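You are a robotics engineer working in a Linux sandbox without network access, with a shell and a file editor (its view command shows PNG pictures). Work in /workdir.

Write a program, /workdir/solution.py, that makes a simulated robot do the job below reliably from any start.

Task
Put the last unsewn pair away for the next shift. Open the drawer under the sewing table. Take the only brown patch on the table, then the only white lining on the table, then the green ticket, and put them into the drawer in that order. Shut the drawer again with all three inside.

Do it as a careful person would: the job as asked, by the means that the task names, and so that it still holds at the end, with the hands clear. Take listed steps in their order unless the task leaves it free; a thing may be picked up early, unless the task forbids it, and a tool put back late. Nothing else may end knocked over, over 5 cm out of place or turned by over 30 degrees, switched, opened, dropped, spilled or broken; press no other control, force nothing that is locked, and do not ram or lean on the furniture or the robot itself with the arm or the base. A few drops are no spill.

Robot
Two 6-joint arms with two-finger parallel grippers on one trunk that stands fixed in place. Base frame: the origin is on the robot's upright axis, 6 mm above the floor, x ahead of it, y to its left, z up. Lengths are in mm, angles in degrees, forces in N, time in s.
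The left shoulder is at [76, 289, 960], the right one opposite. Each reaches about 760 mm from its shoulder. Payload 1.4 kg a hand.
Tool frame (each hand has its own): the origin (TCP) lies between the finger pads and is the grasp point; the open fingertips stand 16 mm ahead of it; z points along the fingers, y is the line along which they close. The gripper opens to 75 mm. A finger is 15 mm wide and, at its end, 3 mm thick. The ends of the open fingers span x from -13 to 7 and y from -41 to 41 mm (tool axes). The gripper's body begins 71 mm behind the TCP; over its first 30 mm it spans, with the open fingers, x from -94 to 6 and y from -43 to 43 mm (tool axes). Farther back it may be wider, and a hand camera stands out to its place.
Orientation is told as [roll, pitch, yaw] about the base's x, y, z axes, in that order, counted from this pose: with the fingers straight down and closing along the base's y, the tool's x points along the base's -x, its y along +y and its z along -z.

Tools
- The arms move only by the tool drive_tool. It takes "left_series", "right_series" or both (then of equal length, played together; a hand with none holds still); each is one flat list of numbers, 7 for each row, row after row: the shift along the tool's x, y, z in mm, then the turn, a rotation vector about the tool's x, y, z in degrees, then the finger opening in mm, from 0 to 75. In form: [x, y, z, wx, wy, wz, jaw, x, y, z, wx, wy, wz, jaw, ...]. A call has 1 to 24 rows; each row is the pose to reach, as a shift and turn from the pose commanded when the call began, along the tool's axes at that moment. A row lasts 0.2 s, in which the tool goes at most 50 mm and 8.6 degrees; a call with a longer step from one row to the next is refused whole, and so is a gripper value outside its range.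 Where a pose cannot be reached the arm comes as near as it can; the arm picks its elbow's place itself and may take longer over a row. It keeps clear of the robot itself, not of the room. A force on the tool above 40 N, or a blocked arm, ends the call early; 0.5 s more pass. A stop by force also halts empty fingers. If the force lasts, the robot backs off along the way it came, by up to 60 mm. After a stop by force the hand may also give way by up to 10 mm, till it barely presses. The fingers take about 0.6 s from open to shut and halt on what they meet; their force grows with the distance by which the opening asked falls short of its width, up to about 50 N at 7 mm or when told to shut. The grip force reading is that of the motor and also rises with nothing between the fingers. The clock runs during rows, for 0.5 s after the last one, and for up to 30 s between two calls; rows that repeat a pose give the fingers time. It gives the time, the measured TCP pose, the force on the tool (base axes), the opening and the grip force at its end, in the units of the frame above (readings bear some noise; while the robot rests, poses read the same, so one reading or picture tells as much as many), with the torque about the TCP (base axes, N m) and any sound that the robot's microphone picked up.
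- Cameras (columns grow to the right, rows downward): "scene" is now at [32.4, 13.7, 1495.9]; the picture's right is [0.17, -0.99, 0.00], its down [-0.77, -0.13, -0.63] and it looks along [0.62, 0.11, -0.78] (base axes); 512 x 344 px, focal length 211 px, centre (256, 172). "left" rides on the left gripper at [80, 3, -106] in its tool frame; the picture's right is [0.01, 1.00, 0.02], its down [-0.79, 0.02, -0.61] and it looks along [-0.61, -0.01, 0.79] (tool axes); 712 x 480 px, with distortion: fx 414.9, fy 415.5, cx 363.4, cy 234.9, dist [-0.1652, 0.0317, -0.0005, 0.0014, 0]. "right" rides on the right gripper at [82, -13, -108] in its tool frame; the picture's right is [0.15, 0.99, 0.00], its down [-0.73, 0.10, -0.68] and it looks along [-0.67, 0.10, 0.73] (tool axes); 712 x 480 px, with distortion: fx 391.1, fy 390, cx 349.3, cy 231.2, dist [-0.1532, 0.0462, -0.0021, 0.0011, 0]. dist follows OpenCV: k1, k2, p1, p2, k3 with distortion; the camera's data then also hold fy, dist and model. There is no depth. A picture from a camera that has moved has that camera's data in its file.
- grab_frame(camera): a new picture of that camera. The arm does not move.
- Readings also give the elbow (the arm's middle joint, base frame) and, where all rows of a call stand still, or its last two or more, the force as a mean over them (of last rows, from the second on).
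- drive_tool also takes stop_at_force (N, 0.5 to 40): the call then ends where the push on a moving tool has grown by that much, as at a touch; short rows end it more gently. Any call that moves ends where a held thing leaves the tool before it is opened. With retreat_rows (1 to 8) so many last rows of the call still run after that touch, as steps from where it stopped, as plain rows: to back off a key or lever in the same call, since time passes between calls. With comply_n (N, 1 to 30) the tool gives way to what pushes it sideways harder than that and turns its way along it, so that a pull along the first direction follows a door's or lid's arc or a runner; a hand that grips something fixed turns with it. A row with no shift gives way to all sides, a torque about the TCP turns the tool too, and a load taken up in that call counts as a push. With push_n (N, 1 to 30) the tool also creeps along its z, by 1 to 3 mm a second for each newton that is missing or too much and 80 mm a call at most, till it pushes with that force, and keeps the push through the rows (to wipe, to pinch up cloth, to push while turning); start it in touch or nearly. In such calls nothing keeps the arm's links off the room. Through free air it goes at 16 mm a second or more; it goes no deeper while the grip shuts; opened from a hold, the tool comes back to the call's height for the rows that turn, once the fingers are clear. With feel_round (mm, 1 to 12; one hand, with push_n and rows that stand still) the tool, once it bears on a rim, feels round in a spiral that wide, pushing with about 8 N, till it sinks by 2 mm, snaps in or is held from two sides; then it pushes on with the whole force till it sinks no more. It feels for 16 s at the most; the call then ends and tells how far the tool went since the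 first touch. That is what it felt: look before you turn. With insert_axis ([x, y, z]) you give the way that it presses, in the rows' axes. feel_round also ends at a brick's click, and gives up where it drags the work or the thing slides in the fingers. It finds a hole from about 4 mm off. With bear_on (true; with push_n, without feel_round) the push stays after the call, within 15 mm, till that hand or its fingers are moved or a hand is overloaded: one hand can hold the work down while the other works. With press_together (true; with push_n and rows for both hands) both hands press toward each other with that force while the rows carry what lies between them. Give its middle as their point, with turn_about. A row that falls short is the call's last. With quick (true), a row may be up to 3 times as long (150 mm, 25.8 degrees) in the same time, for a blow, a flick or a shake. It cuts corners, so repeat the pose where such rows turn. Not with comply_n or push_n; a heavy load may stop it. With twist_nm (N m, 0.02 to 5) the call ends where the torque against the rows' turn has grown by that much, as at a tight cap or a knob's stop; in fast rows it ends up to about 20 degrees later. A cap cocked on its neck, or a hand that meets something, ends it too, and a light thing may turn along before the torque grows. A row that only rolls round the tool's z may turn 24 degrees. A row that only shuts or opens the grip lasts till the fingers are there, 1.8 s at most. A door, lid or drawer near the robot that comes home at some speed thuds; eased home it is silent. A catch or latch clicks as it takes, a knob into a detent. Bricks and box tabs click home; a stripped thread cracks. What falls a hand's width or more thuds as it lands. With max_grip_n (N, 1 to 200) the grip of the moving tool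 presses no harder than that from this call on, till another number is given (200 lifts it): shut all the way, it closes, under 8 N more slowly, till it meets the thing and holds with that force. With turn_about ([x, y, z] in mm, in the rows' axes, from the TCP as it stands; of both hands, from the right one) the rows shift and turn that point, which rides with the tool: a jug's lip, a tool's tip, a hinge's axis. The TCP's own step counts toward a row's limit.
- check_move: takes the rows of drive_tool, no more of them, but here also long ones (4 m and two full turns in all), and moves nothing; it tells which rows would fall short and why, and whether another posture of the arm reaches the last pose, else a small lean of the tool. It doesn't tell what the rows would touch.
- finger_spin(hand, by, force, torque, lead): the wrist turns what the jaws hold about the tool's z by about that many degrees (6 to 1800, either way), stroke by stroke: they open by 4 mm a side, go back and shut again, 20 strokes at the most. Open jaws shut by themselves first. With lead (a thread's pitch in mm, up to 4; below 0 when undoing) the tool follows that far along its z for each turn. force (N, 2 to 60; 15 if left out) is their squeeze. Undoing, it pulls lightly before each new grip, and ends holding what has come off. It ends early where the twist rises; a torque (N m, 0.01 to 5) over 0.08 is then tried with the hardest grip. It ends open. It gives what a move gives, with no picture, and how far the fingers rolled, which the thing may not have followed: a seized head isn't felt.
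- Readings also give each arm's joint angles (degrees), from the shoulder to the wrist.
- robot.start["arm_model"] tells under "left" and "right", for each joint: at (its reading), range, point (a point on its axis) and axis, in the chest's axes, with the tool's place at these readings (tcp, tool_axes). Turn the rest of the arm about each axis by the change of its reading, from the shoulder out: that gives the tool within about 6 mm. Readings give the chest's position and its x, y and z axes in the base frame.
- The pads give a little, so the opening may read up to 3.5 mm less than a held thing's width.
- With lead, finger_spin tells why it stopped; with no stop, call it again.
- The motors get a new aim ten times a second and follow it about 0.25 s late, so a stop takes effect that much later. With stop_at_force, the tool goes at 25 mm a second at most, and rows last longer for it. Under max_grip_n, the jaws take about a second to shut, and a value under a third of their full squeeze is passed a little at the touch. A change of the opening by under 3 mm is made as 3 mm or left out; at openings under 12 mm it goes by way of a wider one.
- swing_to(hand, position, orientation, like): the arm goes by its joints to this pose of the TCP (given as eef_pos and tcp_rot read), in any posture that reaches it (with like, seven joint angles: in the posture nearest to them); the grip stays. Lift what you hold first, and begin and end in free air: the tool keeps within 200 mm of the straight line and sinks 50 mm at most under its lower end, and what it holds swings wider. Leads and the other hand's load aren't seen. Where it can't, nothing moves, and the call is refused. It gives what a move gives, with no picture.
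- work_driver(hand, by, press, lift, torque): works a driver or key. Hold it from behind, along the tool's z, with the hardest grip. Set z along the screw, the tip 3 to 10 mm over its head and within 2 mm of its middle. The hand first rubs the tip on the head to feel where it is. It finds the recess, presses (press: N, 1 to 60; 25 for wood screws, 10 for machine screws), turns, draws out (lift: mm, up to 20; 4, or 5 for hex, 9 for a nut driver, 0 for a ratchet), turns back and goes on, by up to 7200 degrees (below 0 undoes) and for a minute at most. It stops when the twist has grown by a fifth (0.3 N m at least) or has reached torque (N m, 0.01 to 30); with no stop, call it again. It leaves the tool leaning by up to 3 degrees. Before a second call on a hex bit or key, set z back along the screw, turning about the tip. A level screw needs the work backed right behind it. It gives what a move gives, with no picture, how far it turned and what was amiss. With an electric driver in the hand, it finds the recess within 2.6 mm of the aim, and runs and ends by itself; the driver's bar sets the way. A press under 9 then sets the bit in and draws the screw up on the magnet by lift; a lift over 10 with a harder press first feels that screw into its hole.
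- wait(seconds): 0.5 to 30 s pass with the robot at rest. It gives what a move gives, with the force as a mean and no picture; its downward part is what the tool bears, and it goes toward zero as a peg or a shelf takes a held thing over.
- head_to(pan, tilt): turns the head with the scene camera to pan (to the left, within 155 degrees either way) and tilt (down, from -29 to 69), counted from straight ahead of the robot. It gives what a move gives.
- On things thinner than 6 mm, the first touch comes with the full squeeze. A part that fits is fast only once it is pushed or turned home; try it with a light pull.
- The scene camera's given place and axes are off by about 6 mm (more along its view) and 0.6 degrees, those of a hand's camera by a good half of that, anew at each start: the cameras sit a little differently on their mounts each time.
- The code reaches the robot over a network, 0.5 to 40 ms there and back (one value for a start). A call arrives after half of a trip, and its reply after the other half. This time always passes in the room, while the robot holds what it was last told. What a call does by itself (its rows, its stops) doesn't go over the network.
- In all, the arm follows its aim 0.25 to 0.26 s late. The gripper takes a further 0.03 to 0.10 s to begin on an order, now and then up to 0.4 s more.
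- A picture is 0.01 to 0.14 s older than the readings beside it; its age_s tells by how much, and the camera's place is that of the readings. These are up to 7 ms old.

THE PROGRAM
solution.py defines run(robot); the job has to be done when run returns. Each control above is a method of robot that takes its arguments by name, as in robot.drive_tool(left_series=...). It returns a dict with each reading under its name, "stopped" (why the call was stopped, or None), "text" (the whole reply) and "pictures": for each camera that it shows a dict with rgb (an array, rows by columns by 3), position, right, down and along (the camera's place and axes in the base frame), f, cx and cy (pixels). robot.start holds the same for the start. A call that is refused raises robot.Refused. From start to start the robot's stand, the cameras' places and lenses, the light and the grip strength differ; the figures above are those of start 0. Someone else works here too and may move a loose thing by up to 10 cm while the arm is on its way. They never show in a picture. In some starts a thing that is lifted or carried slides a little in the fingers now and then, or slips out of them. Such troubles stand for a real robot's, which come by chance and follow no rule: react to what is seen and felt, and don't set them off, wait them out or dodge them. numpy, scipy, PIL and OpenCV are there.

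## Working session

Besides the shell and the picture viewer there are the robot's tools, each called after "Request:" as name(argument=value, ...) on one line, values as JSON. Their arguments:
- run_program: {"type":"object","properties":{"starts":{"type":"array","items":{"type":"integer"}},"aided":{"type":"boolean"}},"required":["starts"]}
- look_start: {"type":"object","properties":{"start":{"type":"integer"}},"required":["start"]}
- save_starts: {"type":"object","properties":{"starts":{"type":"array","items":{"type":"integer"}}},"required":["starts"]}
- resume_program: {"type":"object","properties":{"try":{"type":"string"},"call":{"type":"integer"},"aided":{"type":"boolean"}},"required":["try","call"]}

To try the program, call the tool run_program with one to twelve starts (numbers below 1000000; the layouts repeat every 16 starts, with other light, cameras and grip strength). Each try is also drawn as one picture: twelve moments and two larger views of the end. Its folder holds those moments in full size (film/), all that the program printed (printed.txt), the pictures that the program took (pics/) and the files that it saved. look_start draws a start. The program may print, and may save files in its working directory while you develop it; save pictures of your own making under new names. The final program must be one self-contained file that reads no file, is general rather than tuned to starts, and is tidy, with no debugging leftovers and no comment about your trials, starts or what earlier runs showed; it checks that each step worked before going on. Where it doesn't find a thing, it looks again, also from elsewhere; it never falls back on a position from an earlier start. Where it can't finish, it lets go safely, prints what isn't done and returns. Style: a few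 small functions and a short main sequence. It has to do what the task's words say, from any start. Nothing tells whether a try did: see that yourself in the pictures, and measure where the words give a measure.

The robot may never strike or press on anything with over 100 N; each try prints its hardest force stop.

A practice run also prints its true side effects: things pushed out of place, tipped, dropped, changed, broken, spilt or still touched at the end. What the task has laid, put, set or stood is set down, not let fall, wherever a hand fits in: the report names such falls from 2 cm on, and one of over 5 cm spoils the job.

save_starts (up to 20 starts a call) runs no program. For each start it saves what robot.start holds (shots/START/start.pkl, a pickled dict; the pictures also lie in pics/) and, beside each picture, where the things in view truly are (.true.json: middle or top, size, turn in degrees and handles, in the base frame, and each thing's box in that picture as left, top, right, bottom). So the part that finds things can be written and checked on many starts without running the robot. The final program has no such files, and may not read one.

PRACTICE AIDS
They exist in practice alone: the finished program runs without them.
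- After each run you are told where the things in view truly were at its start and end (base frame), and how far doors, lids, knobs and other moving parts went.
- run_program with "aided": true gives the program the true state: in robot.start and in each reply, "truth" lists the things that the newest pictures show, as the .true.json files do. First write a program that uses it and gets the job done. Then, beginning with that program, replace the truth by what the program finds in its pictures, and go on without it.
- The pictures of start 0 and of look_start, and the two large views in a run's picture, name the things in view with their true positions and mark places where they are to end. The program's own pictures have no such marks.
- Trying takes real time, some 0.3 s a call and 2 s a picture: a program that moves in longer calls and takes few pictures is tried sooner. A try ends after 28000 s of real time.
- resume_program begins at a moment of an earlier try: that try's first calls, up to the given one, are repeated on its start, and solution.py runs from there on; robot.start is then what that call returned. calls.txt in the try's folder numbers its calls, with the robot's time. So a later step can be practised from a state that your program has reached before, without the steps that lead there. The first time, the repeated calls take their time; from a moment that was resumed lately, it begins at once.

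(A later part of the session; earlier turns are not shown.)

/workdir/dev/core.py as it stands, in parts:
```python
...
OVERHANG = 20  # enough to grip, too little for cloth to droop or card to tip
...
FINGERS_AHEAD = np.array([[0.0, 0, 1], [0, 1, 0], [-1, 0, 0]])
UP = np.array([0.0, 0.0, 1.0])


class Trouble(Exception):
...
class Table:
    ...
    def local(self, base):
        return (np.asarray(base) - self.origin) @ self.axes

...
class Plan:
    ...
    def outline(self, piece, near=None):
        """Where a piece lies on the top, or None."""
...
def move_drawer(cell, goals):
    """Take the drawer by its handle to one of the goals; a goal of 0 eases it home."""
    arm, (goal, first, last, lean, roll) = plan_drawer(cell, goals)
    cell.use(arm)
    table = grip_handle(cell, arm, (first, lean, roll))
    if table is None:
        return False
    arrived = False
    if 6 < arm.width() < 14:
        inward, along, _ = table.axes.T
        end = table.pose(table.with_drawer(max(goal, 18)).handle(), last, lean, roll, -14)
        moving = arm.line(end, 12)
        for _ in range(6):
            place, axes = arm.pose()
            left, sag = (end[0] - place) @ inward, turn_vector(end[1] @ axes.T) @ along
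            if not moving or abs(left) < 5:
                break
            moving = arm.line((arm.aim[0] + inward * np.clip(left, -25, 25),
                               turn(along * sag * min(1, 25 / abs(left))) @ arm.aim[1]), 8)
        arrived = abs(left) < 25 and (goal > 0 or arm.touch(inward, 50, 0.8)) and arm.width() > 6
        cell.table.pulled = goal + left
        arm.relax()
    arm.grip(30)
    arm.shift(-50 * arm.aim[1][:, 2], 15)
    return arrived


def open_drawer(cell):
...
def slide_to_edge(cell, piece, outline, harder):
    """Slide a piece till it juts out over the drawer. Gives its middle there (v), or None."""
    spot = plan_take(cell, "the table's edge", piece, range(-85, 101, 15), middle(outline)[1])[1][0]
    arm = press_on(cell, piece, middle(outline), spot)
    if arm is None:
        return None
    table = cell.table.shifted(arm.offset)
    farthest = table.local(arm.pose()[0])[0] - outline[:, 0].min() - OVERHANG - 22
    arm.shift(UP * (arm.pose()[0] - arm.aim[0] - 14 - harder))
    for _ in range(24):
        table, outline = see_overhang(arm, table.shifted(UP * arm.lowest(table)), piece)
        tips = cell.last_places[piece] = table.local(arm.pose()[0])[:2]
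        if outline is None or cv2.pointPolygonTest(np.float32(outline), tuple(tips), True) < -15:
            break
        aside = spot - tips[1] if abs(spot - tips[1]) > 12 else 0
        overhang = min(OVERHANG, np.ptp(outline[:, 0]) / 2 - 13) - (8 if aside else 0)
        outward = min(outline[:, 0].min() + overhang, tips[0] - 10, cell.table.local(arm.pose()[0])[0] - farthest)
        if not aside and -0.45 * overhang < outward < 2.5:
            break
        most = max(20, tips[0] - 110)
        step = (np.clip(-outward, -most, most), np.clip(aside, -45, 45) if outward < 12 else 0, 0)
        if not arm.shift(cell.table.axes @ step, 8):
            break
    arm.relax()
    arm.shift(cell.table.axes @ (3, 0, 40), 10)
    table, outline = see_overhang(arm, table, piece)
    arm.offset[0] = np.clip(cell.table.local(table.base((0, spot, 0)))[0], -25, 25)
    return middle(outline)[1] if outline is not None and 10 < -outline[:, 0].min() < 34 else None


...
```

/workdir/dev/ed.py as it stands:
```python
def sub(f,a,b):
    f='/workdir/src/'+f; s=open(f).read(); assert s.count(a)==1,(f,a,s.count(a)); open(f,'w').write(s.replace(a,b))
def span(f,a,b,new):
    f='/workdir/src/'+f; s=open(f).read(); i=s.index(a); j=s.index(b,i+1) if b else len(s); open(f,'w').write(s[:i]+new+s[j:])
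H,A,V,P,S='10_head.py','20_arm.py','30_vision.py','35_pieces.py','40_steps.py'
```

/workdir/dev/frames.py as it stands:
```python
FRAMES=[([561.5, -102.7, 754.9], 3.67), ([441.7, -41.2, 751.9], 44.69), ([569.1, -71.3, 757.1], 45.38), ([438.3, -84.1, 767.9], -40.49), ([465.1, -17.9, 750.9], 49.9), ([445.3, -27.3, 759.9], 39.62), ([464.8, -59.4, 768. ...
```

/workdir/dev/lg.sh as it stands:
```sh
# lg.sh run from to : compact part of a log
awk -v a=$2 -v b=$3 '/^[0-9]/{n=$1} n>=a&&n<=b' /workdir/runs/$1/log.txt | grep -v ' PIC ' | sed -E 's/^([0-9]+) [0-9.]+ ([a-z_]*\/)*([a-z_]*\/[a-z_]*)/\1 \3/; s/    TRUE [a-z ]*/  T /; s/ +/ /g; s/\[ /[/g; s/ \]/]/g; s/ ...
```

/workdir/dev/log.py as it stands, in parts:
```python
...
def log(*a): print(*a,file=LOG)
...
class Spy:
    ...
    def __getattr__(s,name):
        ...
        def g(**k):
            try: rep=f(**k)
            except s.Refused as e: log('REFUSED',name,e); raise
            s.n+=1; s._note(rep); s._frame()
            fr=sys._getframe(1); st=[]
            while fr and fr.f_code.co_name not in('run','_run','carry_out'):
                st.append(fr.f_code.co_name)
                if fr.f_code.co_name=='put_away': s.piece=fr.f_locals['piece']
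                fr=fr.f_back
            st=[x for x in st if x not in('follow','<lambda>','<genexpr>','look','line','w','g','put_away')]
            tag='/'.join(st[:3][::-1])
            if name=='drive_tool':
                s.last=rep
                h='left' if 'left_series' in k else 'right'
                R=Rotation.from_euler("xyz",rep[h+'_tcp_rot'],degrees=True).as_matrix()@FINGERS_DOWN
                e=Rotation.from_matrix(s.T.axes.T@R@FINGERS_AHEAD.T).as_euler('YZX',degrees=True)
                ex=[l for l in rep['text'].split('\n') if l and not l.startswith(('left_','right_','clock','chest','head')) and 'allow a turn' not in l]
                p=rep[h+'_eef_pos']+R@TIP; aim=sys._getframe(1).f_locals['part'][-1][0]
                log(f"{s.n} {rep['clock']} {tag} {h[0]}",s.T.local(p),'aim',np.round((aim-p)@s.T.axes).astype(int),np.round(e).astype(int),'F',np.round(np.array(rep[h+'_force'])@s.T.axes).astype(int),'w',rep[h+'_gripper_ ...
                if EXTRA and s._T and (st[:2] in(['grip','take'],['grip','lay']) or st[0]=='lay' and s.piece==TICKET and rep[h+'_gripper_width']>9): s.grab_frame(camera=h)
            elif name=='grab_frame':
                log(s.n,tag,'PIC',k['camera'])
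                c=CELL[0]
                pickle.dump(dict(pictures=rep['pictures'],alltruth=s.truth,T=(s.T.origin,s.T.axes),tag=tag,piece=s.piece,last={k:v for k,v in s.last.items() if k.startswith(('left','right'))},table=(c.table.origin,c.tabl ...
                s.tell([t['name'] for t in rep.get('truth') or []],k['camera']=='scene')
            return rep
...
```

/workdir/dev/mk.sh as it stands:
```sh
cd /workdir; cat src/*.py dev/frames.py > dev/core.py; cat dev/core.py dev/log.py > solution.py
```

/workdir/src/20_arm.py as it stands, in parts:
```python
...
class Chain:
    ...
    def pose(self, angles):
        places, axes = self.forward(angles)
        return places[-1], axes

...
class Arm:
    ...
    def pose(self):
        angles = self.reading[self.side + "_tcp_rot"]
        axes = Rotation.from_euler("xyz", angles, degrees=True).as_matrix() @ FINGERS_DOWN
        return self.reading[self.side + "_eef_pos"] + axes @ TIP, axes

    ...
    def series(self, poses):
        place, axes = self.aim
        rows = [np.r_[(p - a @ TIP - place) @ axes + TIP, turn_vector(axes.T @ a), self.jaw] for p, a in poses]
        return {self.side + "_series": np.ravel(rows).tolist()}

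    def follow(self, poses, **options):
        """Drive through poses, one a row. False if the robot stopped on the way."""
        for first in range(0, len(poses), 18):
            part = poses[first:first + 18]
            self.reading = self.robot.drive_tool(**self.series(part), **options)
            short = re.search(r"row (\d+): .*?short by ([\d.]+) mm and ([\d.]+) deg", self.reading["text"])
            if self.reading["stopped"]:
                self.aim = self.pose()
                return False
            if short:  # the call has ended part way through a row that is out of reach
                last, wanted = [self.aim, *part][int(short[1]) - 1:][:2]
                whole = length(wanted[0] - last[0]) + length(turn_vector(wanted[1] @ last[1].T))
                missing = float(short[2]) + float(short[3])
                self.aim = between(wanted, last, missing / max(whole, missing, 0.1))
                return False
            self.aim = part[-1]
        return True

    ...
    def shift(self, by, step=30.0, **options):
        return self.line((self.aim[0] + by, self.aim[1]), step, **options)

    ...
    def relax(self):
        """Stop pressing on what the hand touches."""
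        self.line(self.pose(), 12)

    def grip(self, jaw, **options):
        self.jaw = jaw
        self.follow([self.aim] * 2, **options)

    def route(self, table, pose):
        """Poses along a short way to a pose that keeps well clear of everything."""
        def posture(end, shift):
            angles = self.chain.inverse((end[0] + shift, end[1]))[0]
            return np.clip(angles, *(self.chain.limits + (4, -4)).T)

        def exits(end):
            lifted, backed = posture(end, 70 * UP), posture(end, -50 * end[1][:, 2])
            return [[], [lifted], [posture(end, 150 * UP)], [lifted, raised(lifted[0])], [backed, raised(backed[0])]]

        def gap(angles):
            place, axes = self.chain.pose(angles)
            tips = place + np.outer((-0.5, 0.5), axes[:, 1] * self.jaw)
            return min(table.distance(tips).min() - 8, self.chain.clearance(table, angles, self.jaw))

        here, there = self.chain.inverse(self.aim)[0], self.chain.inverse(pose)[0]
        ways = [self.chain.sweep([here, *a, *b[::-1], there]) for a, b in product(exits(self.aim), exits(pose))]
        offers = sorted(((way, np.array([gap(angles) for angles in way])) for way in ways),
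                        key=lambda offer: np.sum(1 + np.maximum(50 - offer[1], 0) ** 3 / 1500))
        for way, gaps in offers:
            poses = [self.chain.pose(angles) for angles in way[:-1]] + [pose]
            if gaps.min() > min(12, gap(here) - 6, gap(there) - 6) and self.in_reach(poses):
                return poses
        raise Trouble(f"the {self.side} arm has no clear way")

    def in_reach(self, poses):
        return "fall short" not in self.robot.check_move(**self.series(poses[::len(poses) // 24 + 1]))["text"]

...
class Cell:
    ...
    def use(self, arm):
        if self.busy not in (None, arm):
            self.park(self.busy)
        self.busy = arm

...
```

Request:
run_program(starts=[203,201,206,205,197,193,195,198], aided=true)

```text
start 203: the program ran to its end; ended at 322 s after 245 calls; force stops 0; side effects: none; picture: runs/016_start203/film.png
truly, at the start (base frame, mm): table drawer middle [513.0, 12.0, 659.0], slid to 37.7 (shut 0.0, open 230.0); brown patch middle [556.0, -113.0, 756.0], its own corners [[472.0, -88.0, 756.0], [547.0, -200.0, 756.0], [641.0, -138.0, 756.0], [566.0, -25.0, 756.0]], 100% lying open; white lining middle [358.0, 98.0, 756.0], its own corners [[274.0, 111.0, 756.0], [361.0, 13.0, 756.0], [442.0, 93.0, 756.0], [354.0, 183.0, 756.0]], 100% lying open; green bundle ticket middle [493.0, 37.0, 755.0], its own corners [[465.0, 59.0, 755.0], [469.0, 7.0, 755.0], [520.0, 14.0, 755.0], [516.0, 66.0, 755.0]], 100% lying open; grey tie strip middle [565.0, 47.0, 757.0], its own corners [[519.0, 10.0, 756.0], [535.0, 163.0, 756.0], [548.0, 163.0, 756.0], [524.0, 23.0, 756.0]], 100% lying open; silver bobbin middle [362.0, 5.0, 653.0], turned -46.0 degrees; silver bobbin middle [390.0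, -24.0, 653.0], turned -16.0 degrees; silver bobbin middle [417.0, -53.0, 653.0], turned 14.0 degrees; white tailor chalk middle [487.0, -110.0, 651.0], turned -46.0 degrees
truly, at the end (base frame, mm): table drawer middle [540.0, 39.0, 659.0], slid to 0.0 (shut 0.0, open 230.0); brown patch middle [507.0, 44.0, 652.0], its own corners [[423.0, 69.0, 660.0], [498.0, -44.0, 655.0], [591.0, 19.0, 648.0], [515.0, 131.0, 648.0]], 100% lying open; white lining middle [516.0, 6.0, 655.0], its own corners [[432.0, 15.0, 666.0], [523.0, -79.0, 655.0], [599.0, 5.0, 649.0], [508.0, 90.0, 649.0]], 100% lying open; green bundle ticket middle [514.0, 18.0, 655.0], its own corners [[485.0, 38.0, 655.0], [493.0, -13.0, 658.0], [543.0, -3.0, 656.0], [535.0, 48.0, 652.0]], 100% lying open
truly, parts that move: table drawer slides from 0 (shut) to 230 (open) mm: 37.7 at the start, -0 to 191.4 on the way, 0 at the end; bobbin slide plate slides from 0 (shut) to 50 (open) mm: 0 at the start, 0 to 0 on the way, 0 at the end; presser foot slides from 0 (shut) to 12 (open) mm: 12 at the start, 12 to 12 on the way, 12 at the end; foot pressure knob turns from -180 (shut) to 180 (open) degrees: 0 at the start, 0 to 0 on the way, 0 at the end; needle bar slides from -1 (shut) to 32 (open) mm: 0 at the start, 0 to 0 on the way, 0 at the end; foot lifter lever turns from 0 (shut) to 80 (open) degrees: 80 at the start, 80 to 80 on the way, 80 at the end; main tension knob turns from -180 (shut) to 180 (open) degrees: 0 at the start, 0 to 0 on the way, 0 at the end; feed dog slides from -5 (shut) to 5 (open) mm: 0 at the start, 0 to 0 on the way, 0 at the end
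The patch, the lining and the ticket lie in the shut drawer.

start 201: the program ran to its end; ended at 339 s after 250 calls; force stops 0; side effects: none; picture: runs/016_start201/film.png
truly, at the start (base frame, mm): table drawer middle [512.0, 48.0, 657.0], slid to 37.6 (shut 0.0, open 230.0); brown patch middle [561.0, -75.0, 754.0], its own corners [[476.0, -54.0, 754.0], [556.0, -163.0, 754.0], [647.0, -96.0, 754.0], [566.0, 13.0, 754.0]], 100% lying open; white lining middle [352.0, 126.0, 753.0], its own corners [[267.0, 134.0, 753.0], [360.0, 41.0, 753.0], [436.0, 125.0, 753.0], [344.0, 211.0, 753.0]], 100% lying open; green bundle ticket middle [490.0, 71.0, 753.0], its own corners [[461.0, 92.0, 753.0], [468.0, 41.0, 753.0], [518.0, 50.0, 753.0], [512.0, 102.0, 753.0]], 100% lying open; grey tie strip middle [561.0, 85.0, 755.0], its own corners [[518.0, 46.0, 754.0], [525.0, 200.0, 754.0], [539.0, 200.0, 754.0], [522.0, 59.0, 754.0]], 100% lying open; silver bobbin middle [361.0, 32.0, 650.0], turned -43.0 degrees; silver bobbin middle [390.0, 5.0, 650.0], turned -13.0 degrees; silver bobbin middle [419.0, -22.0, 650.0], turned 17.0 degrees; white tailor chalk middle [492.0, -75.0, 648.0], turned -43.0 degrees
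truly, at the end (base frame, mm): table drawer middle [537.0, 76.0, 657.0], slid to -0.0 (shut 0.0, open 230.0); brown patch middle [532.0, 72.0, 649.0], its own corners [[447.0, 94.0, 653.0], [526.0, -16.0, 654.0], [617.0, 49.0, 646.0], [538.0, 159.0, 646.0]], 100% lying open; white lining middle [556.0, 50.0, 651.0], its own corners [[475.0, 27.0, 660.0], [594.0, -27.0, 652.0], [635.0, 79.0, 645.0], [518.0, 126.0, 647.0]], 100% lying open; green bundle ticket middle [549.0, 57.0, 652.0], its own corners [[515.0, 68.0, 652.0], [538.0, 21.0, 657.0], [583.0, 46.0, 651.0], [560.0, 93.0, 649.0]], 100% lying open
truly, parts that move: table drawer slides from 0 (shut) to 230 (open) mm: 37.6 at the start, -0 to 202.8 on the way, -0 at the end; main tension knob turns from -180 (shut) to 180 (open) degrees: 0 at the start, 0 to 0 on the way, 0 at the end; upper tension knob turns from -180 (shut) to 180 (open) degrees: -0 at the start, -0 to -0 on the way, -0 at the end; bobbin slide plate slides from 0 (shut) to 50 (open) mm: 0 at the start, 0 to 0 on the way, 0 at the end; feed dog slides from -5 (shut) to 5 (open) mm: 0 at the start, 0 to 0 on the way, 0 at the end; presser foot slides from 0 (shut) to 12 (open) mm: 12 at the start, 12 to 12 on the way, 12 at the end; needle bar slides from -1 (shut) to 32 (open) mm: 0 at the start, 0 to 0 on the way, 0 at the end; foot lifter lever turns from 0 (shut) to 80 (open) degrees: 80 at the start, 80 to 80 on the way, 80 at the end
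The patch, the lining and the ticket lie in the shut drawer.

start 206: the program ran to its end; ended at 362 s after 265 calls; force stops 0; side effects: none; picture: runs/016_start206/film.png
truly, at the start (base frame, mm): table drawer middle [603.0, -137.0, 668.0], slid to 43.0 (shut 0.0, open 230.0); brown patch middle [555.0, -258.0, 764.0], its own corners [[510.0, -182.0, 764.0], [488.0, -316.0, 764.0], [599.0, -334.0, 764.0], [621.0, -200.0, 764.0]], 100% lying open; white lining middle [552.0, 32.0, 764.0], its own corners [[499.0, 98.0, 764.0], [497.0, -33.0, 764.0], [610.0, -29.0, 764.0], [607.0, 97.0, 764.0]], 100% lying open; green bundle ticket middle [609.0, -105.0, 764.0], its own corners [[604.0, -70.0, 764.0], [572.0, -110.0, 764.0], [614.0, -140.0, 764.0], [646.0, -99.0, 764.0]], 100% lying open; silver bobbin middle [488.0, -120.0, 661.0], turned -29.0 degrees; white tailor chalk middle [500.0, -209.0, 659.0], turned -89.0 degrees; silver bobbin middle [487.0, -80.0, 661.0], turned -59.0 degrees; silver bobbin middle [486.0, -40.0, 661.0], turned -89.0 degrees; gold bobbin middle [533.0, -119.0, 661.0], turned -49.0 degrees; gold bobbin middle [532.0, -79.0, 661.0], turned -69.0 degrees; gold bobbin middle [531.0, -39.0, 661.0], turned -89.0 degrees
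truly, at the end (base frame, mm): table drawer middle [646.0, -136.0, 668.0], slid to 0.0 (shut 0.0, open 230.0); brown patch middle [645.0, -141.0, 660.0], its own corners [[609.0, -61.0, 660.0], [572.0, -191.0, 665.0], [680.0, -221.0, 656.0], [717.0, -91.0, 656.0]], 100% lying open; white lining middle [627.0, -141.0, 662.0], its own corners [[579.0, -71.0, 669.0], [567.0, -202.0, 666.0], [680.0, -206.0, 658.0], [686.0, -81.0, 657.0]], 100% lying open; green bundle ticket middle [623.0, -160.0, 664.0], its own corners [[617.0, -125.0, 663.0], [587.0, -167.0, 671.0], [629.0, -195.0, 664.0], [660.0, -154.0, 660.0]], 100% lying open
truly, parts that move: table drawer slides from 0 (shut) to 230 (open) mm: 43 at the start, -0 to 183.7 on the way, 0 at the end; main tension knob turns from -180 (shut) to 180 (open) degrees: 0 at the start, 0 to 0 on the way, 0 at the end; upper tension knob turns from -180 (shut) to 180 (open) degrees: -0 at the start, -0 to -0 on the way, -0 at the end; needle bar slides from -1 (shut) to 32 (open) mm: 0 at the start, 0 to 0 on the way, 0 at the end; bobbin slide plate slides from 0 (shut) to 50 (open) mm: 0 at the start, 0 to 0 on the way, 0 at the end; presser foot slides from 0 (shut) to 12 (open) mm: 12 at the start, 12 to 12 on the way, 12 at the end; foot pressure knob turns from -180 (shut) to 180 (open) degrees: 0 at the start, 0 to 0 on the way, 0 at the end; foot lifter lever turns from 0 (shut) to 80 (open) degrees: 80 at the start, 80 to 80 on the way, 80 at the end
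The patch, the lining and the ticket lie in the shut drawer.

start 205: the program ran to its end; ended at 152 s after 182 calls; force stops 0; side effects: none; picture: runs/016_start205/film.png
truly, at the start (base frame, mm): table drawer middle [589.0, -104.0, 668.0], slid to 25.3 (shut 0.0, open 230.0); brown patch middle [457.0, -146.0, 764.0], its own corners [[477.0, -61.0, 764.0], [369.0, -142.0, 764.0], [437.0, -232.0, 764.0], [545.0, -151.0, 765.0]], 100% lying open; white lining middle [656.0, 65.0, 764.0], its own corners [[664.0, 149.0, 764.0], [571.0, 56.0, 764.0], [656.0, -20.0, 764.0], [740.0, 73.0, 764.0]], 100% lying open; green bundle ticket middle [602.0, -74.0, 764.0], its own corners [[623.0, -45.0, 764.0], [572.0, -52.0, 764.0], [582.0, -102.0, 764.0], [633.0, -95.0, 764.0]], 100% lying open; upper tension knob middle [339.0, -337.0, 989.0], turned to -0.0 degrees (shut -180.0, open 180.0); main tension knob middle [347.0, -336.0, 873.0], turned to 0.0 degrees (shut -180.0, open 180.0); needle bar middle [427.0, -349.0, 840.0], slid to 0.0 (shut -1.0, open 32.0); presser foot middle [436.0, -358.0, 805.0], slid to 12.0 (shut 0.0, open 12.0); bobbin slide plate middle [455.0, -320.0, 765.0], slid to 0.0 (shut 0.0, open 50.0); feed dog middle [427.0, -349.0, 762.0], slid to 0.0 (shut -5.0, open 5.0); white tailor chalk middle [465.0, -85.0, 659.0], turned -132.0 degrees; grey tie strip middle [617.0, -145.0, 766.0], its own corners [[577.0, -102.0, 764.0], [731.0, -108.0, 764.0], [732.0, -122.0, 764.0], [591.0, -106.0, 764.0]], 100% lying open; silver bobbin middle [518.0, -12.0, 661.0], turned -72.0 degrees; silver bobbin middle [545.0, 17.0, 661.0], turned -102.0 degrees; silver bobbin middle [571.0, 47.0, 661.0], turned -132.0 degrees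; stitch length dial middle [168.0, -532.0, 904.0], turned to -30.0 degrees (shut -90.0, open 90.0)
truly, at the end (base frame, mm): table drawer middle [451.0, 21.0, 668.0], slid to 211.0 (shut 0.0, open 230.0); brown patch middle [449.0, 35.0, 661.0], its own corners [[469.0, 120.0, 665.0], [361.0, 38.0, 666.0], [429.0, -51.0, 657.0], [537.0, 31.0, 657.0]], 100% lying open; drawer under the table top [425.0, 45.0, 656.0], turned -132.0 degrees; white lining middle [656.0, 65.0, 764.0], its own corners [[664.0, 149.0, 764.0], [571.0, 56.0, 764.0], [656.0, -20.0, 764.0], [740.0, 73.0, 764.0]], 100% lying open; green bundle ticket middle [602.0, -74.0, 764.0], its own corners [[623.0, -45.0, 764.0], [572.0, -52.0, 764.0], [582.0, -102.0, 764.0], [633.0, -95.0, 764.0]], 100% lying open; slower key middle [116.0, -561.0, 978.0], slid to -0.0 (shut 0.0, open 2.0); faster key middle [97.0, -581.0, 978.0], slid to -0.0 (shut 0.0, open 2.0); counter reset key middle [78.0, -602.0, 978.0], slid to -0.0 (shut 0.0, open 2.0); lamp key middle [78.0, -602.0, 942.0], slid to -0.0 (shut 0.0, open 2.0); winder latch middle [287.0, -519.0, 1026.0], turned to 0.0 degrees (shut 0.0, open 22.0); handwheel middle [140.0, -665.0, 960.0], turned to -0.0 degrees (shut 0.0, open 360.0); gold bobbin middle [301.0, -500.0, 1028.0], turned -132.0 degrees; upper tension knob middle [339.0, -337.0, 989.0], turned to -0.0 degrees (shut -180.0, open 180.0); screwdriver cord middle [144.0, -495.0, 766.0]; foot pressure knob middle [445.0, -362.0, 1035.0], turned to 0.0 degrees (shut -180.0, open 180.0); paint brush middle [65.0, -703.0, 772.0], turned -50.0 degrees
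truly, parts that move: table drawer slides from 0 (shut) to 230 (open) mm: 25.3 at the start, 25.3 to 211 on the way, 211 at the end; upper tension knob turns from -180 (shut) to 180 (open) degrees: -0 at the start, -0 to -0 on the way, -0 at the end; main tension knob turns from -180 (shut) to 180 (open) degrees: 0 at the start, 0 to 0 on the way, 0 at the end; needle bar slides from -1 (shut) to 32 (open) mm: 0 at the start, 0 to 0 on the way, 0 at the end; presser foot slides from 0 (shut) to 12 (open) mm: 12 at the start, 12 to 12 on the way, 12 at the end; bobbin slide plate slides from 0 (shut) to 50 (open) mm: 0 at the start, 0 to 0 on the way, 0 at the end; feed dog slides from -5 (shut) to 5 (open) mm: 0 at the start, 0 to 0 on the way, 0 at the end; stitch length dial turns from -90 (shut) to 90 (open) degrees: -30 at the start, -30 to -30 on the way, -30 at the end
Could not put the white lining in: the left arm has no clear way.
Could not put the white lining in: the left arm has no clear way.
Could not put the white lining in: the left arm has no clear way.
Not done: put the white lining in, put the green ticket in, shut the drawer.

start 197: the program ran to its end; ended at 329 s after 274 calls; force stops 0; side effects: none; picture: runs/016_start197/film.png
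truly, at the start (base frame, mm): table drawer middle [538.0, 49.0, 664.0], slid to 44.5 (shut 0.0, open 230.0); brown patch middle [576.0, -75.0, 760.0], its own corners [[494.0, -43.0, 760.0], [559.0, -161.0, 760.0], [658.0, -107.0, 760.0], [592.0, 12.0, 760.0]], 100% lying open; white lining middle [395.0, 152.0, 760.0], its own corners [[312.0, 171.0, 760.0], [391.0, 66.0, 760.0], [478.0, 140.0, 760.0], [398.0, 237.0, 760.0]], 100% lying open; green bundle ticket middle [524.0, 79.0, 760.0], its own corners [[499.0, 104.0, 760.0], [498.0, 52.0, 760.0], [550.0, 55.0, 760.0], [550.0, 107.0, 760.0]], 100% lying open; silver bobbin middle [437.0, -8.0, 657.0], turned 10.0 degrees; silver bobbin middle [411.0, 23.0, 657.0], turned -20.0 degrees; silver bobbin middle [386.0, 54.0, 657.0], turned -50.0 degrees; white tailor chalk middle [502.0, -71.0, 655.0], turned -50.0 degrees; grey tie strip middle [597.0, 84.0, 761.0], its own corners [[549.0, 51.0, 760.0], [576.0, 202.0, 760.0], [590.0, 201.0, 760.0], [555.0, 63.0, 760.0]], 100% lying open
truly, at the end (base frame, mm): table drawer middle [572.0, 78.0, 664.0], slid to 0.0 (shut 0.0, open 230.0); brown patch middle [544.0, 72.0, 657.0], its own corners [[465.0, 110.0, 664.0], [520.0, -13.0, 659.0], [622.0, 34.0, 653.0], [566.0, 157.0, 652.0]], 100% lying open; white lining middle [538.0, 60.0, 660.0], its own corners [[455.0, 52.0, 670.0], [561.0, -22.0, 660.0], [621.0, 74.0, 653.0], [515.0, 141.0, 655.0]], 100% lying open; green bundle ticket middle [557.0, 70.0, 658.0], its own corners [[525.0, 87.0, 657.0], [539.0, 37.0, 665.0], [588.0, 53.0, 658.0], [574.0, 103.0, 656.0]], 100% lying open
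truly, parts that move: table drawer slides from 0 (shut) to 230 (open) mm: 44.5 at the start, -0 to 209.6 on the way, 0 at the end; main tension knob turns from -180 (shut) to 180 (open) degrees: 0 at the start, 0 to 0 on the way, 0 at the end; presser foot slides from 0 (shut) to 12 (open) mm: 12 at the start, 12 to 12 on the way, 12 at the end; bobbin slide plate slides from 0 (shut) to 50 (open) mm: 0 at the start, 0 to 0 on the way, 0 at the end; stitch length dial turns from -90 (shut) to 90 (open) degrees: -30 at the start, -30 to -30 on the way, -30 at the end; foot pressure knob turns from -180 (shut) to 180 (open) degrees: 0 at the start, 0 to 0 on the way, 0 at the end; needle bar slides from -1 (shut) to 32 (open) mm: 0 at the start, 0 to 0 on the way, 0 at the end; foot lifter lever turns from 0 (shut) to 80 (open) degrees: 80 at the start, 80 to 80 on the way, 80 at the end
Could not shut the drawer: the right arm has no clear way.
The patch, the lining and the ticket lie in the shut drawer.

start 193: the program ran to its end; ended at 143 s after 250 calls; force stops 0; side effects: none; picture: runs/016_start193/film.png
truly, at the start (base frame, mm): table drawer middle [531.0, 47.0, 656.0], slid to 38.8 (shut 0.0, open 230.0); brown patch middle [576.0, -77.0, 752.0], its own corners [[492.0, -52.0, 752.0], [567.0, -165.0, 752.0], [660.0, -102.0, 752.0], [585.0, 10.0, 752.0]], 100% lying open; white lining middle [376.0, 133.0, 752.0], its own corners [[292.0, 145.0, 752.0], [380.0, 47.0, 752.0], [460.0, 128.0, 752.0], [372.0, 218.0, 752.0]], 100% lying open; green bundle ticket middle [511.0, 72.0, 752.0], its own corners [[484.0, 94.0, 752.0], [488.0, 43.0, 752.0], [539.0, 50.0, 752.0], [535.0, 101.0, 752.0]], 100% lying open; grey tie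 strip middle [583.0, 82.0, 753.0], its own corners [[538.0, 45.0, 752.0], [552.0, 198.0, 752.0], [566.0, 199.0, 752.0], [543.0, 58.0, 752.0]], 100% lying open; silver bobbin middle [380.0, 38.0, 649.0], turned -45.0 degrees; silver bobbin middle [436.0, -19.0, 649.0], turned 15.0 degrees; silver bobbin middle [408.0, 10.0, 649.0], turned -15.0 degrees; white tailor chalk middle [506.0, -76.0, 647.0], turned -45.0 degrees; thread take-up lever middle [750.0, -159.0, 984.0], turned to 0.0 degrees (shut -2.0, open 58.0)
truly, at the end (base frame, mm): table drawer middle [412.0, -70.0, 656.0], slid to 205.8 (shut 0.0, open 230.0); brown patch middle [414.0, -64.0, 647.0], its own corners [[332.0, -33.0, 648.0], [399.0, -150.0, 656.0], [496.0, -95.0, 644.0], [429.0, 23.0, 644.0]], 100% lying open; drawer under the table top [387.0, -96.0, 644.0], turned -45.0 degrees; white lining middle [376.0, 133.0, 752.0], its own corners [[292.0, 145.0, 752.0], [380.0, 47.0, 752.0], [460.0, 128.0, 752.0], [372.0, 218.0, 752.0]], 100% lying open; green bundle ticket middle [511.0, 72.0, 752.0], its own corners [[484.0, 94.0, 752.0], [488.0, 43.0, 752.0], [539.0, 50.0, 752.0], [535.0, 101.0, 752.0]], 100% lying open; gold bobbin middle [349.0, -104.0, 649.0], turned -5.0 degrees; silver bobbin middle [317.0, -136.0, 649.0], turned 15.0 degrees; blue tailor chalk middle [432.0, -146.0, 647.0], turned -5.0 degrees; white tailor chalk middle [387.0, -193.0, 647.0], turned -45.0 degrees; gold bobbin middle [321.0, -76.0, 649.0], turned -25.0 degrees; hex key middle [367.0, -44.0, 645.0], turned -45.0 degrees; silver bobbin middle [289.0, -107.0, 649.0], turned -15.0 degrees; gold bobbin middle [293.0, -47.0, 649.0], turned -45.0 degrees; silver bobbin middle [261.0, -79.0, 649.0], turned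 -45.0 degrees; grey tie strip middle [583.0, 82.0, 753.0], its own corners [[538.0, 45.0, 752.0], [552.0, 198.0, 752.0], [566.0, 199.0, 752.0], [543.0, 58.0, 752.0]], 100% lying open; thread take-up lever middle [750.0, -159.0, 984.0], turned to 0.0 degrees (shut -2.0, open 58.0)
truly, parts that move: table drawer slides from 0 (shut) to 230 (open) mm: 38.8 at the start, 38.7 to 205.8 on the way, 205.8 at the end; thread take-up lever turns from -2 (shut) to 58 (open) degrees: 0 at the start, 0 to 0 on the way, 0 at the end; main tension knob turns from -180 (shut) to 180 (open) degrees: 0 at the start, 0 to 0 on the way, 0 at the end; upper tension knob turns from -180 (shut) to 180 (open) degrees: -0 at the start, -0 to -0 on the way, -0 at the end; bobbin slide plate slides from 0 (shut) to 50 (open) mm: 0 at the start, 0 to 0 on the way, 0 at the end; presser foot slides from 0 (shut) to 12 (open) mm: 12 at the start, 12 to 12 on the way, 12 at the end; needle bar slides from -1 (shut) to 32 (open) mm: 0 at the start, 0 to 0 on the way, 0 at the end; foot pressure knob turns from -180 (shut) to 180 (open) degrees: 0 at the start, 0 to 0 on the way, 0 at the end
Could not put the brown patch in: the right arm has no clear way.
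Could not put the brown patch in: the right arm has no clear way.
Could not put the brown patch in: the right arm has no clear way.
Not done: put the brown patch in, put the white lining in, put the green ticket in, shut the drawer.

start 195: the program ran to its end; ended at 228 s after 354 calls; force stops 0; side effects: none; picture: runs/016_start195/film.png
truly, at the start (base frame, mm): table drawer middle [538.0, -169.0, 672.0], slid to 33.2 (shut 0.0, open 230.0); brown patch middle [414.0, -221.0, 768.0], its own corners [[432.0, -135.0, 768.0], [326.0, -219.0, 768.0], [396.0, -307.0, 768.0], [502.0, -222.0, 768.0]], 100% lying open; white lining middle [606.0, -4.0, 768.0], its own corners [[611.0, 81.0, 768.0], [522.0, -15.0, 768.0], [609.0, -88.0, 768.0], [691.0, 7.0, 768.0]], 100% lying open; green bundle ticket middle [557.0, -144.0, 768.0], its own corners [[577.0, -114.0, 768.0], [526.0, -123.0, 768.0], [537.0, -173.0, 768.0], [588.0, -165.0, 768.0]], 100% lying open; upper tension knob middle [302.0, -415.0, 992.0], turned to -0.0 degrees (shut -180.0, open 180.0); main tension knob middle [309.0, -414.0, 877.0], turned to 0.0 degrees (shut -180.0, open 180.0); presser foot middle [400.0, -433.0, 809.0], slid to 12.0 (shut 0.0, open 12.0); bobbin slide plate middle [417.0, -394.0, 768.0], slid to 0.0 (shut 0.0, open 50.0); feed dog middle [391.0, -425.0, 766.0], slid to 0.0 (shut -5.0, open 5.0); grey tie strip middle [574.0, -215.0, 769.0], its own corners [[533.0, -173.0, 768.0], [687.0, -174.0, 768.0], [688.0, -188.0, 768.0], [546.0, -177.0, 768.0]], 100% lying open; white tailor chalk middle [414.0, -154.0, 663.0], turned -131.0 degrees; silver bobbin middle [465.0, -80.0, 665.0], turned -71.0 degrees; gold bobbin middle [499.0, -109.0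, 665.0], turned -91.0 degrees; silver bobbin middle [491.0, -50.0, 665.0], turned -101.0 degrees; gold bobbin middle [525.0, -79.0, 665.0], turned -111.0 degrees; silver bobbin middle [517.0, -19.0, 665.0], turned -131.0 degrees
truly, at the end (base frame, mm): table drawer middle [401.0, -52.0, 672.0], slid to 214.5 (shut 0.0, open 230.0); brown patch middle [393.0, -58.0, 664.0], its own corners [[424.0, 24.0, 663.0], [306.0, -41.0, 667.0], [360.0, -139.0, 661.0], [479.0, -74.0, 660.0]], 100% lying open; drawer under the table top [373.0, -28.0, 660.0], turned -131.0 degrees; white lining middle [371.0, -40.0, 667.0], its own corners [[343.0, 40.0, 673.0], [298.0, -83.0, 668.0], [406.0, -116.0, 661.0], [444.0, 4.0, 662.0]], 100% lying open; green bundle ticket middle [574.0, -149.0, 768.0], its own corners [[587.0, -116.0, 768.0], [539.0, -135.0, 768.0], [560.0, -181.0, 768.0], [608.0, -163.0, 768.0]], 100% lying open; slower key middle [86.0, -646.0, 982.0], slid to -0.0 (shut 0.0, open 2.0); faster key middle [67.0, -667.0, 982.0], slid to -0.0 (shut 0.0, open 2.0); silver bobbin middle [327.0, 38.0, 665.0], turned -71.0 degrees; silver bobbin middle [353.0, 68.0, 665.0], turned -101.0 degrees; gold bobbin middle [387.0, 39.0, 665.0], turned -111.0 degrees; counter reset key middle [49.0, -688.0, 982.0], slid to -0.0 (shut 0.0, open 2.0); winder latch middle [255.0, -598.0, 1030.0], turned to 0.0 degrees (shut 0.0, open 22.0); silver bobbin middle [379.0, 99.0, 665.0], turned -131.0 degrees; gold bobbin middle [413.0, 69.0, 665.0], turned -131.0 degrees; hex key middle [422.0, -4.0, 661.0], turned -131.0 degrees; gold bobbin middle [269.0, -579.0, 1032.0], turned -131.0 degrees
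truly, parts that move: table drawer slides from 0 (shut) to 230 (open) mm: 33.2 at the start, 32.9 to 214.5 on the way, 214.5 at the end; upper tension knob turns from -180 (shut) to 180 (open) degrees: -0 at the start, -0 to -0 on the way, -0 at the end; main tension knob turns from -180 (shut) to 180 (open) degrees: 0 at the start, 0 to 0 on the way, 0 at the end; presser foot slides from 0 (shut) to 12 (open) mm: 12 at the start, 12 to 12 on the way, 12 at the end; bobbin slide plate slides from 0 (shut) to 50 (open) mm: 0 at the start, 0 to 0 on the way, 0 at the end; feed dog slides from -5 (shut) to 5 (open) mm: 0 at the start, 0 to 0 on the way, 0 at the end; stitch length dial turns from -90 (shut) to 90 (open) degrees: -30 at the start, -30 to -30 on the way, -30 at the end; reverse lever turns from 0 (shut) to 25 (open) degrees: -0 at the start, -0 to -0 on the way, -0 at the end
Could not open the drawer: the left arm has no clear way.
Could not put the white lining in: the left arm has no clear way.
Could not put the white lining in: the left arm has no clear way.
Could not put the white lining in: the left arm has no clear way.
Not done: put the white lining in, put the green ticket in, shut the drawer.

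start 198: the program ran to its end; ended at 471 s after 347 calls; force stops 0; side effects: none; picture: runs/016_start198/film.png
truly, at the start (base frame, mm): table drawer middle [556.0, 31.0, 672.0], slid to 36.3 (shut 0.0, open 230.0); brown patch middle [599.0, -95.0, 769.0], its own corners [[515.0, -71.0, 769.0], [591.0, -183.0, 769.0], [684.0, -119.0, 769.0], [608.0, -7.0, 769.0]], 100% lying open; white lining middle [398.0, 114.0, 769.0], its own corners [[314.0, 126.0, 769.0], [402.0, 29.0, 769.0], [482.0, 110.0, 769.0], [394.0, 199.0, 769.0]], 100% lying open; green bundle ticket middle [534.0, 54.0, 769.0], its own corners [[506.0, 76.0, 769.0], [510.0, 24.0, 769.0], [561.0, 32.0, 769.0], [557.0, 83.0, 769.0]], 100% lying open; silver bobbin middle [404.0, 21.0, 666.0], turned -45.0 degrees; silver bobbin middle [432.0, -7.0, 666.0], turned -15.0 degrees; grey tie strip middle [606.0, 65.0, 770.0], its own corners [[561.0, 28.0, 769.0], [574.0, 181.0, 769.0], [588.0, 181.0, 769.0], [566.0, 41.0, 769.0]], 100% lying open; silver bobbin middle [461.0, -35.0, 666.0], turned 15.0 degrees; white tailor chalk middle [531.0, -92.0, 664.0], turned -45.0 degrees
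truly, at the end (base frame, mm): table drawer middle [581.0, 57.0, 672.0], slid to 0.0 (shut 0.0, open 230.0); brown patch middle [572.0, 19.0, 667.0], its own corners [[487.0, 41.0, 674.0], [567.0, -68.0, 668.0], [657.0, -2.0, 662.0], [576.0, 107.0, 661.0]], 100% lying open; white lining middle [576.0, 32.0, 667.0], its own corners [[492.0, 19.0, 675.0], [605.0, -48.0, 669.0], [657.0, 52.0, 661.0], [547.0, 112.0, 662.0]], 100% lying open; green bundle ticket middle [590.0, 39.0, 667.0], its own corners [[562.0, 60.0, 667.0], [569.0, 10.0, 677.0], [618.0, 17.0, 667.0], [613.0, 68.0, 663.0]], 100% lying open
truly, parts that move: table drawer slides from 0 (shut) to 230 (open) mm: 36.3 at the start, -0 to 206.6 on the way, 0 at the end; main tension knob turns from -180 (shut) to 180 (open) degrees: 0 at the start, 0 to 0 on the way, 0 at the end; bobbin slide plate slides from 0 (shut) to 50 (open) mm: 0 at the start, 0 to 0 on the way, 0 at the end; presser foot slides from 0 (shut) to 12 (open) mm: 12 at the start, 12 to 12 on the way, 12 at the end; foot pressure knob turns from -180 (shut) to 180 (open) degrees: 0 at the start, 0 to 0 on the way, 0 at the end; needle bar slides from -1 (shut) to 32 (open) mm: 0 at the start, 0 to 0 on the way, 0 at the end; foot lifter lever turns from 0 (shut) to 80 (open) degrees: 80 at the start, 80 to 80 on the way, 80 at the end; feed dog slides from -5 (shut) to 5 (open) mm: 0 at the start, 0 to 0 on the way, 0 at the end
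The patch, the lining and the ticket lie in the shut drawer.
```

```bash
cd /workdir && grep -c check_move runs/016_start193/calls.txt; grep check_move runs/016_start193/calls.txt | tail -2 | cut -c1-300; tail -n 12 runs/016_start193/log.txt | cut -c1-200; echo; tail -n 14 runs/016_start205/log.txt | cut -c1-200; cd dev; python3 - <<'E'
s=open('log.py').read()
s=s.replace("            elif name=='grab_frame':","            elif name=='check_move':\n                if 'every row' not in rep['text']: log(s.n,'CHECK',len(list(k.values())[0])//7,rep['text'][:260])\n            elif name=='grab_frame':")
open('log.py','w').write(s)
E
sh mk.sh
```

```text
158
249 142.6 s check_move
250 142.7 s check_move
    TRUE brown patch [ -35.7    3.3 -104.9] top -92 1.0 [ -72   83 -105] [-107  -47  -93] [   1  -76 -108] [  36   55 -108]
90 118.8 lay r [-125.3  -14.3  -92.8] aim [ 5 -2  4] [ 81   0 -89] F [-3  0 -1] w 35.8 0
91 120.8 lay r [-81.8 -16.4  -8.6] aim [1 0 4] [ 81   0 -89] F [ 0  0 -2] w 35.8 0
117 123.7 let_go/relax r [-82.7 -16.5  -8.8] aim [1 0 0] [ 81   0 -89] F [-1  0  0] w 35.8 0
118 124.8 let_go/grip r [-82.7 -16.4  -8.6] aim [1 0 0] [ 81   0 -89] F [ 0  0 -1] w 29.8 0
119 126.2 let_go/shift r [-92.5 -15.1  34.3] aim [ 3 -2  6] [ 81   0 -89] F [ 3 -1 -4] w 29.8 0
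170 131.1 let_go/relax r [-92.7 -15.6  34.8] aim [ 0  1 -1] [ 82   0 -89] F [-1  0  0] w 29.8 0
171 132.1 let_go/grip r [-92.9 -15.8  35. ] aim [ 0  1 -1] [ 82   0 -89] F [-2  1  0] w 29.8 0
172 133.4 let_go/shift r [-101.2  -15.    77.9] aim [1 0 6] [ 82   1 -89] F [-2  1 -3] w 29.8 0
223 138.3 let_go/relax r [-101.2  -14.4   78. ] aim [ 0 -1  0] [ 82   1 -89] F [-2  0  0] w 29.8 0
224 139.3 let_go/grip r [-101.2  -14.4   78. ] aim [ 0 -1  0] [ 82   1 -89] F [-3  0 -1] w 29.8 0
225 140.6 let_go/shift r [-110.8  -14.   121.9] aim [ 3 -2  6] [ 83   1 -89] F [-1  0 -2] w 29.8 0

152 watch_drawer PIC scene
    TRUE drawer 211.0
    TRUE brown patch [ -57.4    8.5 -102.9] top -93 1.0 [-100   85  -99] [-124  -48  -98] [ -14  -69 -107] [  10   65 -107]
    TRUE white lining [ 75.6 170.    0.1] top 0 1.0 [ 25 238   0] [ 19 106   0] [133 107   0] [132 232   0]
    TRUE green bundle ticket [129.2  30.8   0.1] top 0 1.0 [125  66   0] [92 27  0] [133  -3   0] [166  36   0]
      > find_pull None 0.15 [-200.   -2.    0.]
      > in_drawer white lining False
      > outline white lining [ 5.5 89.1] [146.5 254.9] mid [ 76. 172.] 1.35 [137.6 163.4  -4. ]
      > choose the table's edge left [  80   24    0   90 -115   70] room 29
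      > choose the piece left [55 15 50] room 30
178 148.1 let_go/relax l [-874.1  106.4  407.3] aim [0 1 2] [ 128   17 -160] F [-2  2  4] w 0.0 44
179 149.2 let_go/grip l [-874.1  106.1  407. ] aim [0 1 3] [ 128   16 -160] F [ 2  0 -3] w 30.0 0
180 150.5 let_go/shift l [-848.    93.6  441.9] aim [ 4 -1  5] [ 129   17 -161] F [ 5 -3 -9] w 30.0 0 !! left hand out of reach, approached as far as the arm can: row 4 (row 4: joint 4 at its end (1 i
182 151.8 use/park/travel l [-872.8  109.6  409.4] aim [-1  2  3] [ 129   17 -160] F [-6  2  8] w 30.0 0
```

```bash
cd /workdir/dev && cat > e.py <<'E'
from ed import *
sub(A,"and self.in_reach(poses):","and self.in_reach(poses[:ROWS]):")
sub(A,"self.series(poses[::len(poses) // 24 + 1])","self.series(poses)")
sub(A,"range(0, len(poses), 18)","range(0, len(poses), ROWS)")
sub(A,"poses[first:first + 18]","poses[first:first + ROWS]")
sub(H,"UP = np.array([0.0, 0.0, 1.0])\n","UP = np.array([0.0, 0.0, 1.0])\nROWS = 18  # in one call, so that it turns by less than half a turn\n")
sub(S,"""    if arm:
        arm.relax()
        arm.grip(30)
        arm.shift(-50 * arm.aim[1][:, 2], 15)
        cell.use(None)
""","""    if arm and cell.table.local(arm.pose()[0])[2] < 30:
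        arm.relax()
        arm.grip(30)
        arm.shift(-50 * arm.aim[1][:, 2], 15)
    cell.use(None)
""")
E
python3 e.py; sh mk.sh; cd ..; python3 dev/dg.py 016_start203 016_start201 016_start206 016_start197 016_start198
```

```text
016_start203 
  13:Hr200,42,70,30,90 h2.31 h2.46 w9.6 
  33:Sr75,0,-50 58:Tr-103,30,0,90,-85,70 over=11 w1.9 top14 top-85 IN brown [ -31   26 -104] 
  92:Sr75,0,50 120:Tr30,24,15,90,-100,70 over=12 w1.5 top15 top-90 IN white [ -48   -8 -101] 
  153:Sr65,0,50 186:Tr-26,30,0,90,-70,60 over=25 w1.5 top20 top-99 IN green [ -56    3 -100] 
  221:Hr0,80,42,15,90 h2.41 h2.69 w9.6
016_start201 
  13:Hr215,42,80,15,90 h2.77 h2.40 w9.8 
  34:Sr75,0,-50 59:Tr-86,24,0,90,-100,70 over=14 w1.5 top18 top-80 IN brown [ -44    0 -104] 93:NONE 
  93:Sl105,-30,-45 
  97:Sr75,0,50 128:Tr12,30,0,90,-100,70 over=20 w1.3 top21 top-81 IN white [ -43  -31 -102] 
  161:Sr65,0,50 194:Tr13,30,0,90,-70,50 over=24 w1.4 top22 top-96 IN green [ -44  -22 -101] 
  227:Hr0,80,42,15,90 h3.10 h2.79 w9.8
016_start206 
  13:Hr185,42,80,-15,-90 h2.15 h2.32 w9.9 
  34:Sr75,0,50 69:Tr-5,30,-15,-90,-85,70 over=17 w1.7 top15 top-83 IN brown [ -28   -5 -104] 104:NONE 
  104:Sl85,-30,-90 
  108:Sl55,0,65 135:Tr100,30,-15,-90,-85,70 over=21 w1.7 top18 top-71 IN white [ -45   -4 -101] 
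  173:Sr65,15,50 204:Tr74,30,-15,-90,-70,70 over=23 w1.4 top14 top-94 IN green [ -40  -24 -100] 
  240:Hr0,80,42,0,-90 h1.65 h1.41 w9.9
016_start197 
  13:Hr215,42,70,30,90 h2.52 h2.47 w9.7 
  33:Sr65,0,50 56:Tr-91,24,0,90,-115,70 over=17 w1.4 top12 top-89 IN brown [ -54   11 -104] 
  89:Sl75,0,50 117:Tl29,24,-15,90,-115,70 over=18 w1.8 top14 top-82 IN white [ -71    4 -101] 
  150:Sl75,-15,50 186:Tl36,24,-15,90,-70,60 over=21 w1.4 top11 top-96 IN green [ -59    4 -102] 
  220:Hr0,80,42,15,-90 248:!!let_go/shift  far as the arm can: row 4 (row 4: joint 4 at its end (1 is at the shoulder); short by 8.0 mm and 0.0 degrees) 
  250:Hr0,80,42,15,90 h2.92 h2.77 w9.7
016_start198 
  13:Hr215,42,70,15,90 h2.78 h2.71 w9.9 
  33:Sr65,0,-50 58:Tr-70,18,0,90,-115,70 over=17 w1.6 top12 top-76 IN brown [ -72  -19 -102] 88:NONE 
  88:Sl105,-30,-45 
  92:Sr75,0,50 128:NONE 
  128:Sr75,-30,-90 
  128:Sr75,30,90 
  157:Sr75,-15,35 
  185:Sl125,-30,-45 
  189:Sl75,-15,50 214:Tr42,30,0,90,-100,70 over=17 w1.5 top18 top-76 IN white [ -60  -14 -102] 
  252:Sl75,-15,50 287:Tr40,30,0,90,-70,50 over=23 w1.3 top18 top-92 IN green [ -46  -19 -102] 
  325:Hr0,70,42,15,90 h3.13 h2.84 w9.9
```

```bash
cd /workdir && sh dev/lg.sh 016_start198 92 128 150 | grep -v "travel\|touch/shift"
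```

```text
 T [75 170 0] top 0 1 [24 238 0] [18 107 0] [132 108 0] [132 233 0]
 > outline white lining [7 100] [136 263] mid [72 182] 2.37 [128 163 0]
 > choose the table's edge right [65 30 0 90 -100 70] room 30
 > choose the piece right [75 0 50] room 30
 T [75 170 0] top 0 1 [24 238 0] [18 107 0] [132 108 0] [132 233 0]
 > outline white lining [11 114] [140 265] mid [76 190] 2.05 [125 149 -4]
100 slide_to_edge/press_on r [91 172 51] aim [-2 1 -9] [74 0 51] F [2 -1 2] w 0 40
101 press_on/shift r [88 173 41] aim [-1 1 -3] [75 0 51] F [10 -1 0] w 0 40
110 slide_to_edge/shift r [97 175 10] aim [-9 0 -14] [73 0 51] F [3 0 4] w 0 40
 T [81 170 0] top 0 1 [32 240 0] [23 109 0] [137 108 0] [139 233 0]
 > outline white lining [12 120] [143 271] mid [78 196] 1.30 [131 151 0]
 > find_edge 0.11 -3 -2 [13 185 8]
112 slide_to_edge/shift r [83 175 10] aim [-15 -1 -15] [72 0 51] F [10 0 3] w 0 40
 T [68 171 0] top 0 1 [13 237 0] [14 106 0] [127 111 0] [122 237 0]
 > outline white lining [0 117] [131 270] mid [66 194] 1.25 [131 152 0]
 > find_edge 0.26 -4 -1 [9 183 8]
114 slide_to_edge/shift r [68 175 10] aim [-16 0 -15] [72 0 52] F [9 0 2] w 0 40
 T [52 171 0] top 0 1 [-4 234 0] [0 103 0] [114 113 0] [105 238 0]
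 > outline white lining [-11 117] [119 270] mid [54 194] 1.13 [131 152 0]
 > find_edge 0.39 0 0 [9 183 8]
116 slide_to_edge/shift r [63 137 9] aim [-12 -7 -13] [72 1 52] F [0 1 3] w 0 40
 T [48 137 0] top 0 1 [-10 200 0] [-2 69 0] [111 82 0] [98 206 0]
 > outline white lining [-18 77] [114 234] mid [48 156] 1.21 [131 155 2]
 > find_edge 0.39 -2 0 [8 145 6]
118 slide_to_edge/shift r [61 87 8] aim [-6 -2 -12] [73 0 51] F [-10 3 3] w 0 40
 T [45 89 0] top 0 1 [-15 149 0] [-1 19 0] [111 37 0] [91 161 0]
 > outline white lining [-23 29] [115 186] mid [46 108] 1.15 [131 152 8]
 > find_edge 0.39 -1 0 [8 97 6]
120 slide_to_edge/shift r [70 54 7] aim [-6 -2 -12] [73 0 51] F [-9 2 2] w 0 40
 T [54 57 0] top 2 1 [-10 113 0] [12 -17 0] [123 8 0] [98 130 0]
 > outline white lining [-20 -8] [128 156] mid [54 74] 0.81 [134 154 15]
 > find_edge 0.40 0 0 [9 63 5]
122 slide_to_edge/relax r [71 54 9] aim [-1 0 -1] [73 0 51] F [1 -1 1] w 0 40
123 slide_to_edge/shift r [70 55 37] aim [3 -1 10] [75 0 51] F [-1 0 -2] w 0 40
 T [53 57 0] top 2 1 [-11 113 0] [10 -17 0] [121 8 0] [96 130 0]
 > outline white lining [-7 -10] [119 146] mid [56 68] 0.92 [122 155 -4]
 > find_edge 0.39 2 -0 [11 57 5]
 T 206.5
 T [-72 -19 -102] top -94 1 [-117 55 -94] [-138 -78 -100] [-26 -95 -106] [-7 40 -108]
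 T [53 57 0] top 2 1 [-11 113 0] [10 -17 0] [121 8 0] [96 130 0]
 T [131 28 0] top 0 1 [123 63 0] [95 20 0] [139 -7 0] [168 37 0]
 > find_pull 211 0.89 [-211 0 0]
 > in_drawer white lining False
 > outline white lining NONE 0.61 [98 159 90]
 > choose look for the white lining right [75 -30 -90] room 30
 > choose look for the white lining right [75 30 90] room 30
```

```bash
cd /workdir/dev && cat > e.py <<'E'
from ed import *
span(S,"        overhang = min(OVERHANG","        most = max(20",'''        jut, enough = -outline[:, 0].min(), min(OVERHANG, np.ptp(outline[:, 0]) / 2 - 13)
        wanted = np.clip(jut, enough - 8, enough) if aside else enough
        outward = min(wanted - jut, tips[0] - 10, cell.table.local(arm.pose()[0])[0] - farthest)
        if not aside and -0.45 * enough < outward < 2.5:
            break
''')
E
python3 e.py; sh mk.sh
```

```text
(no output)
```

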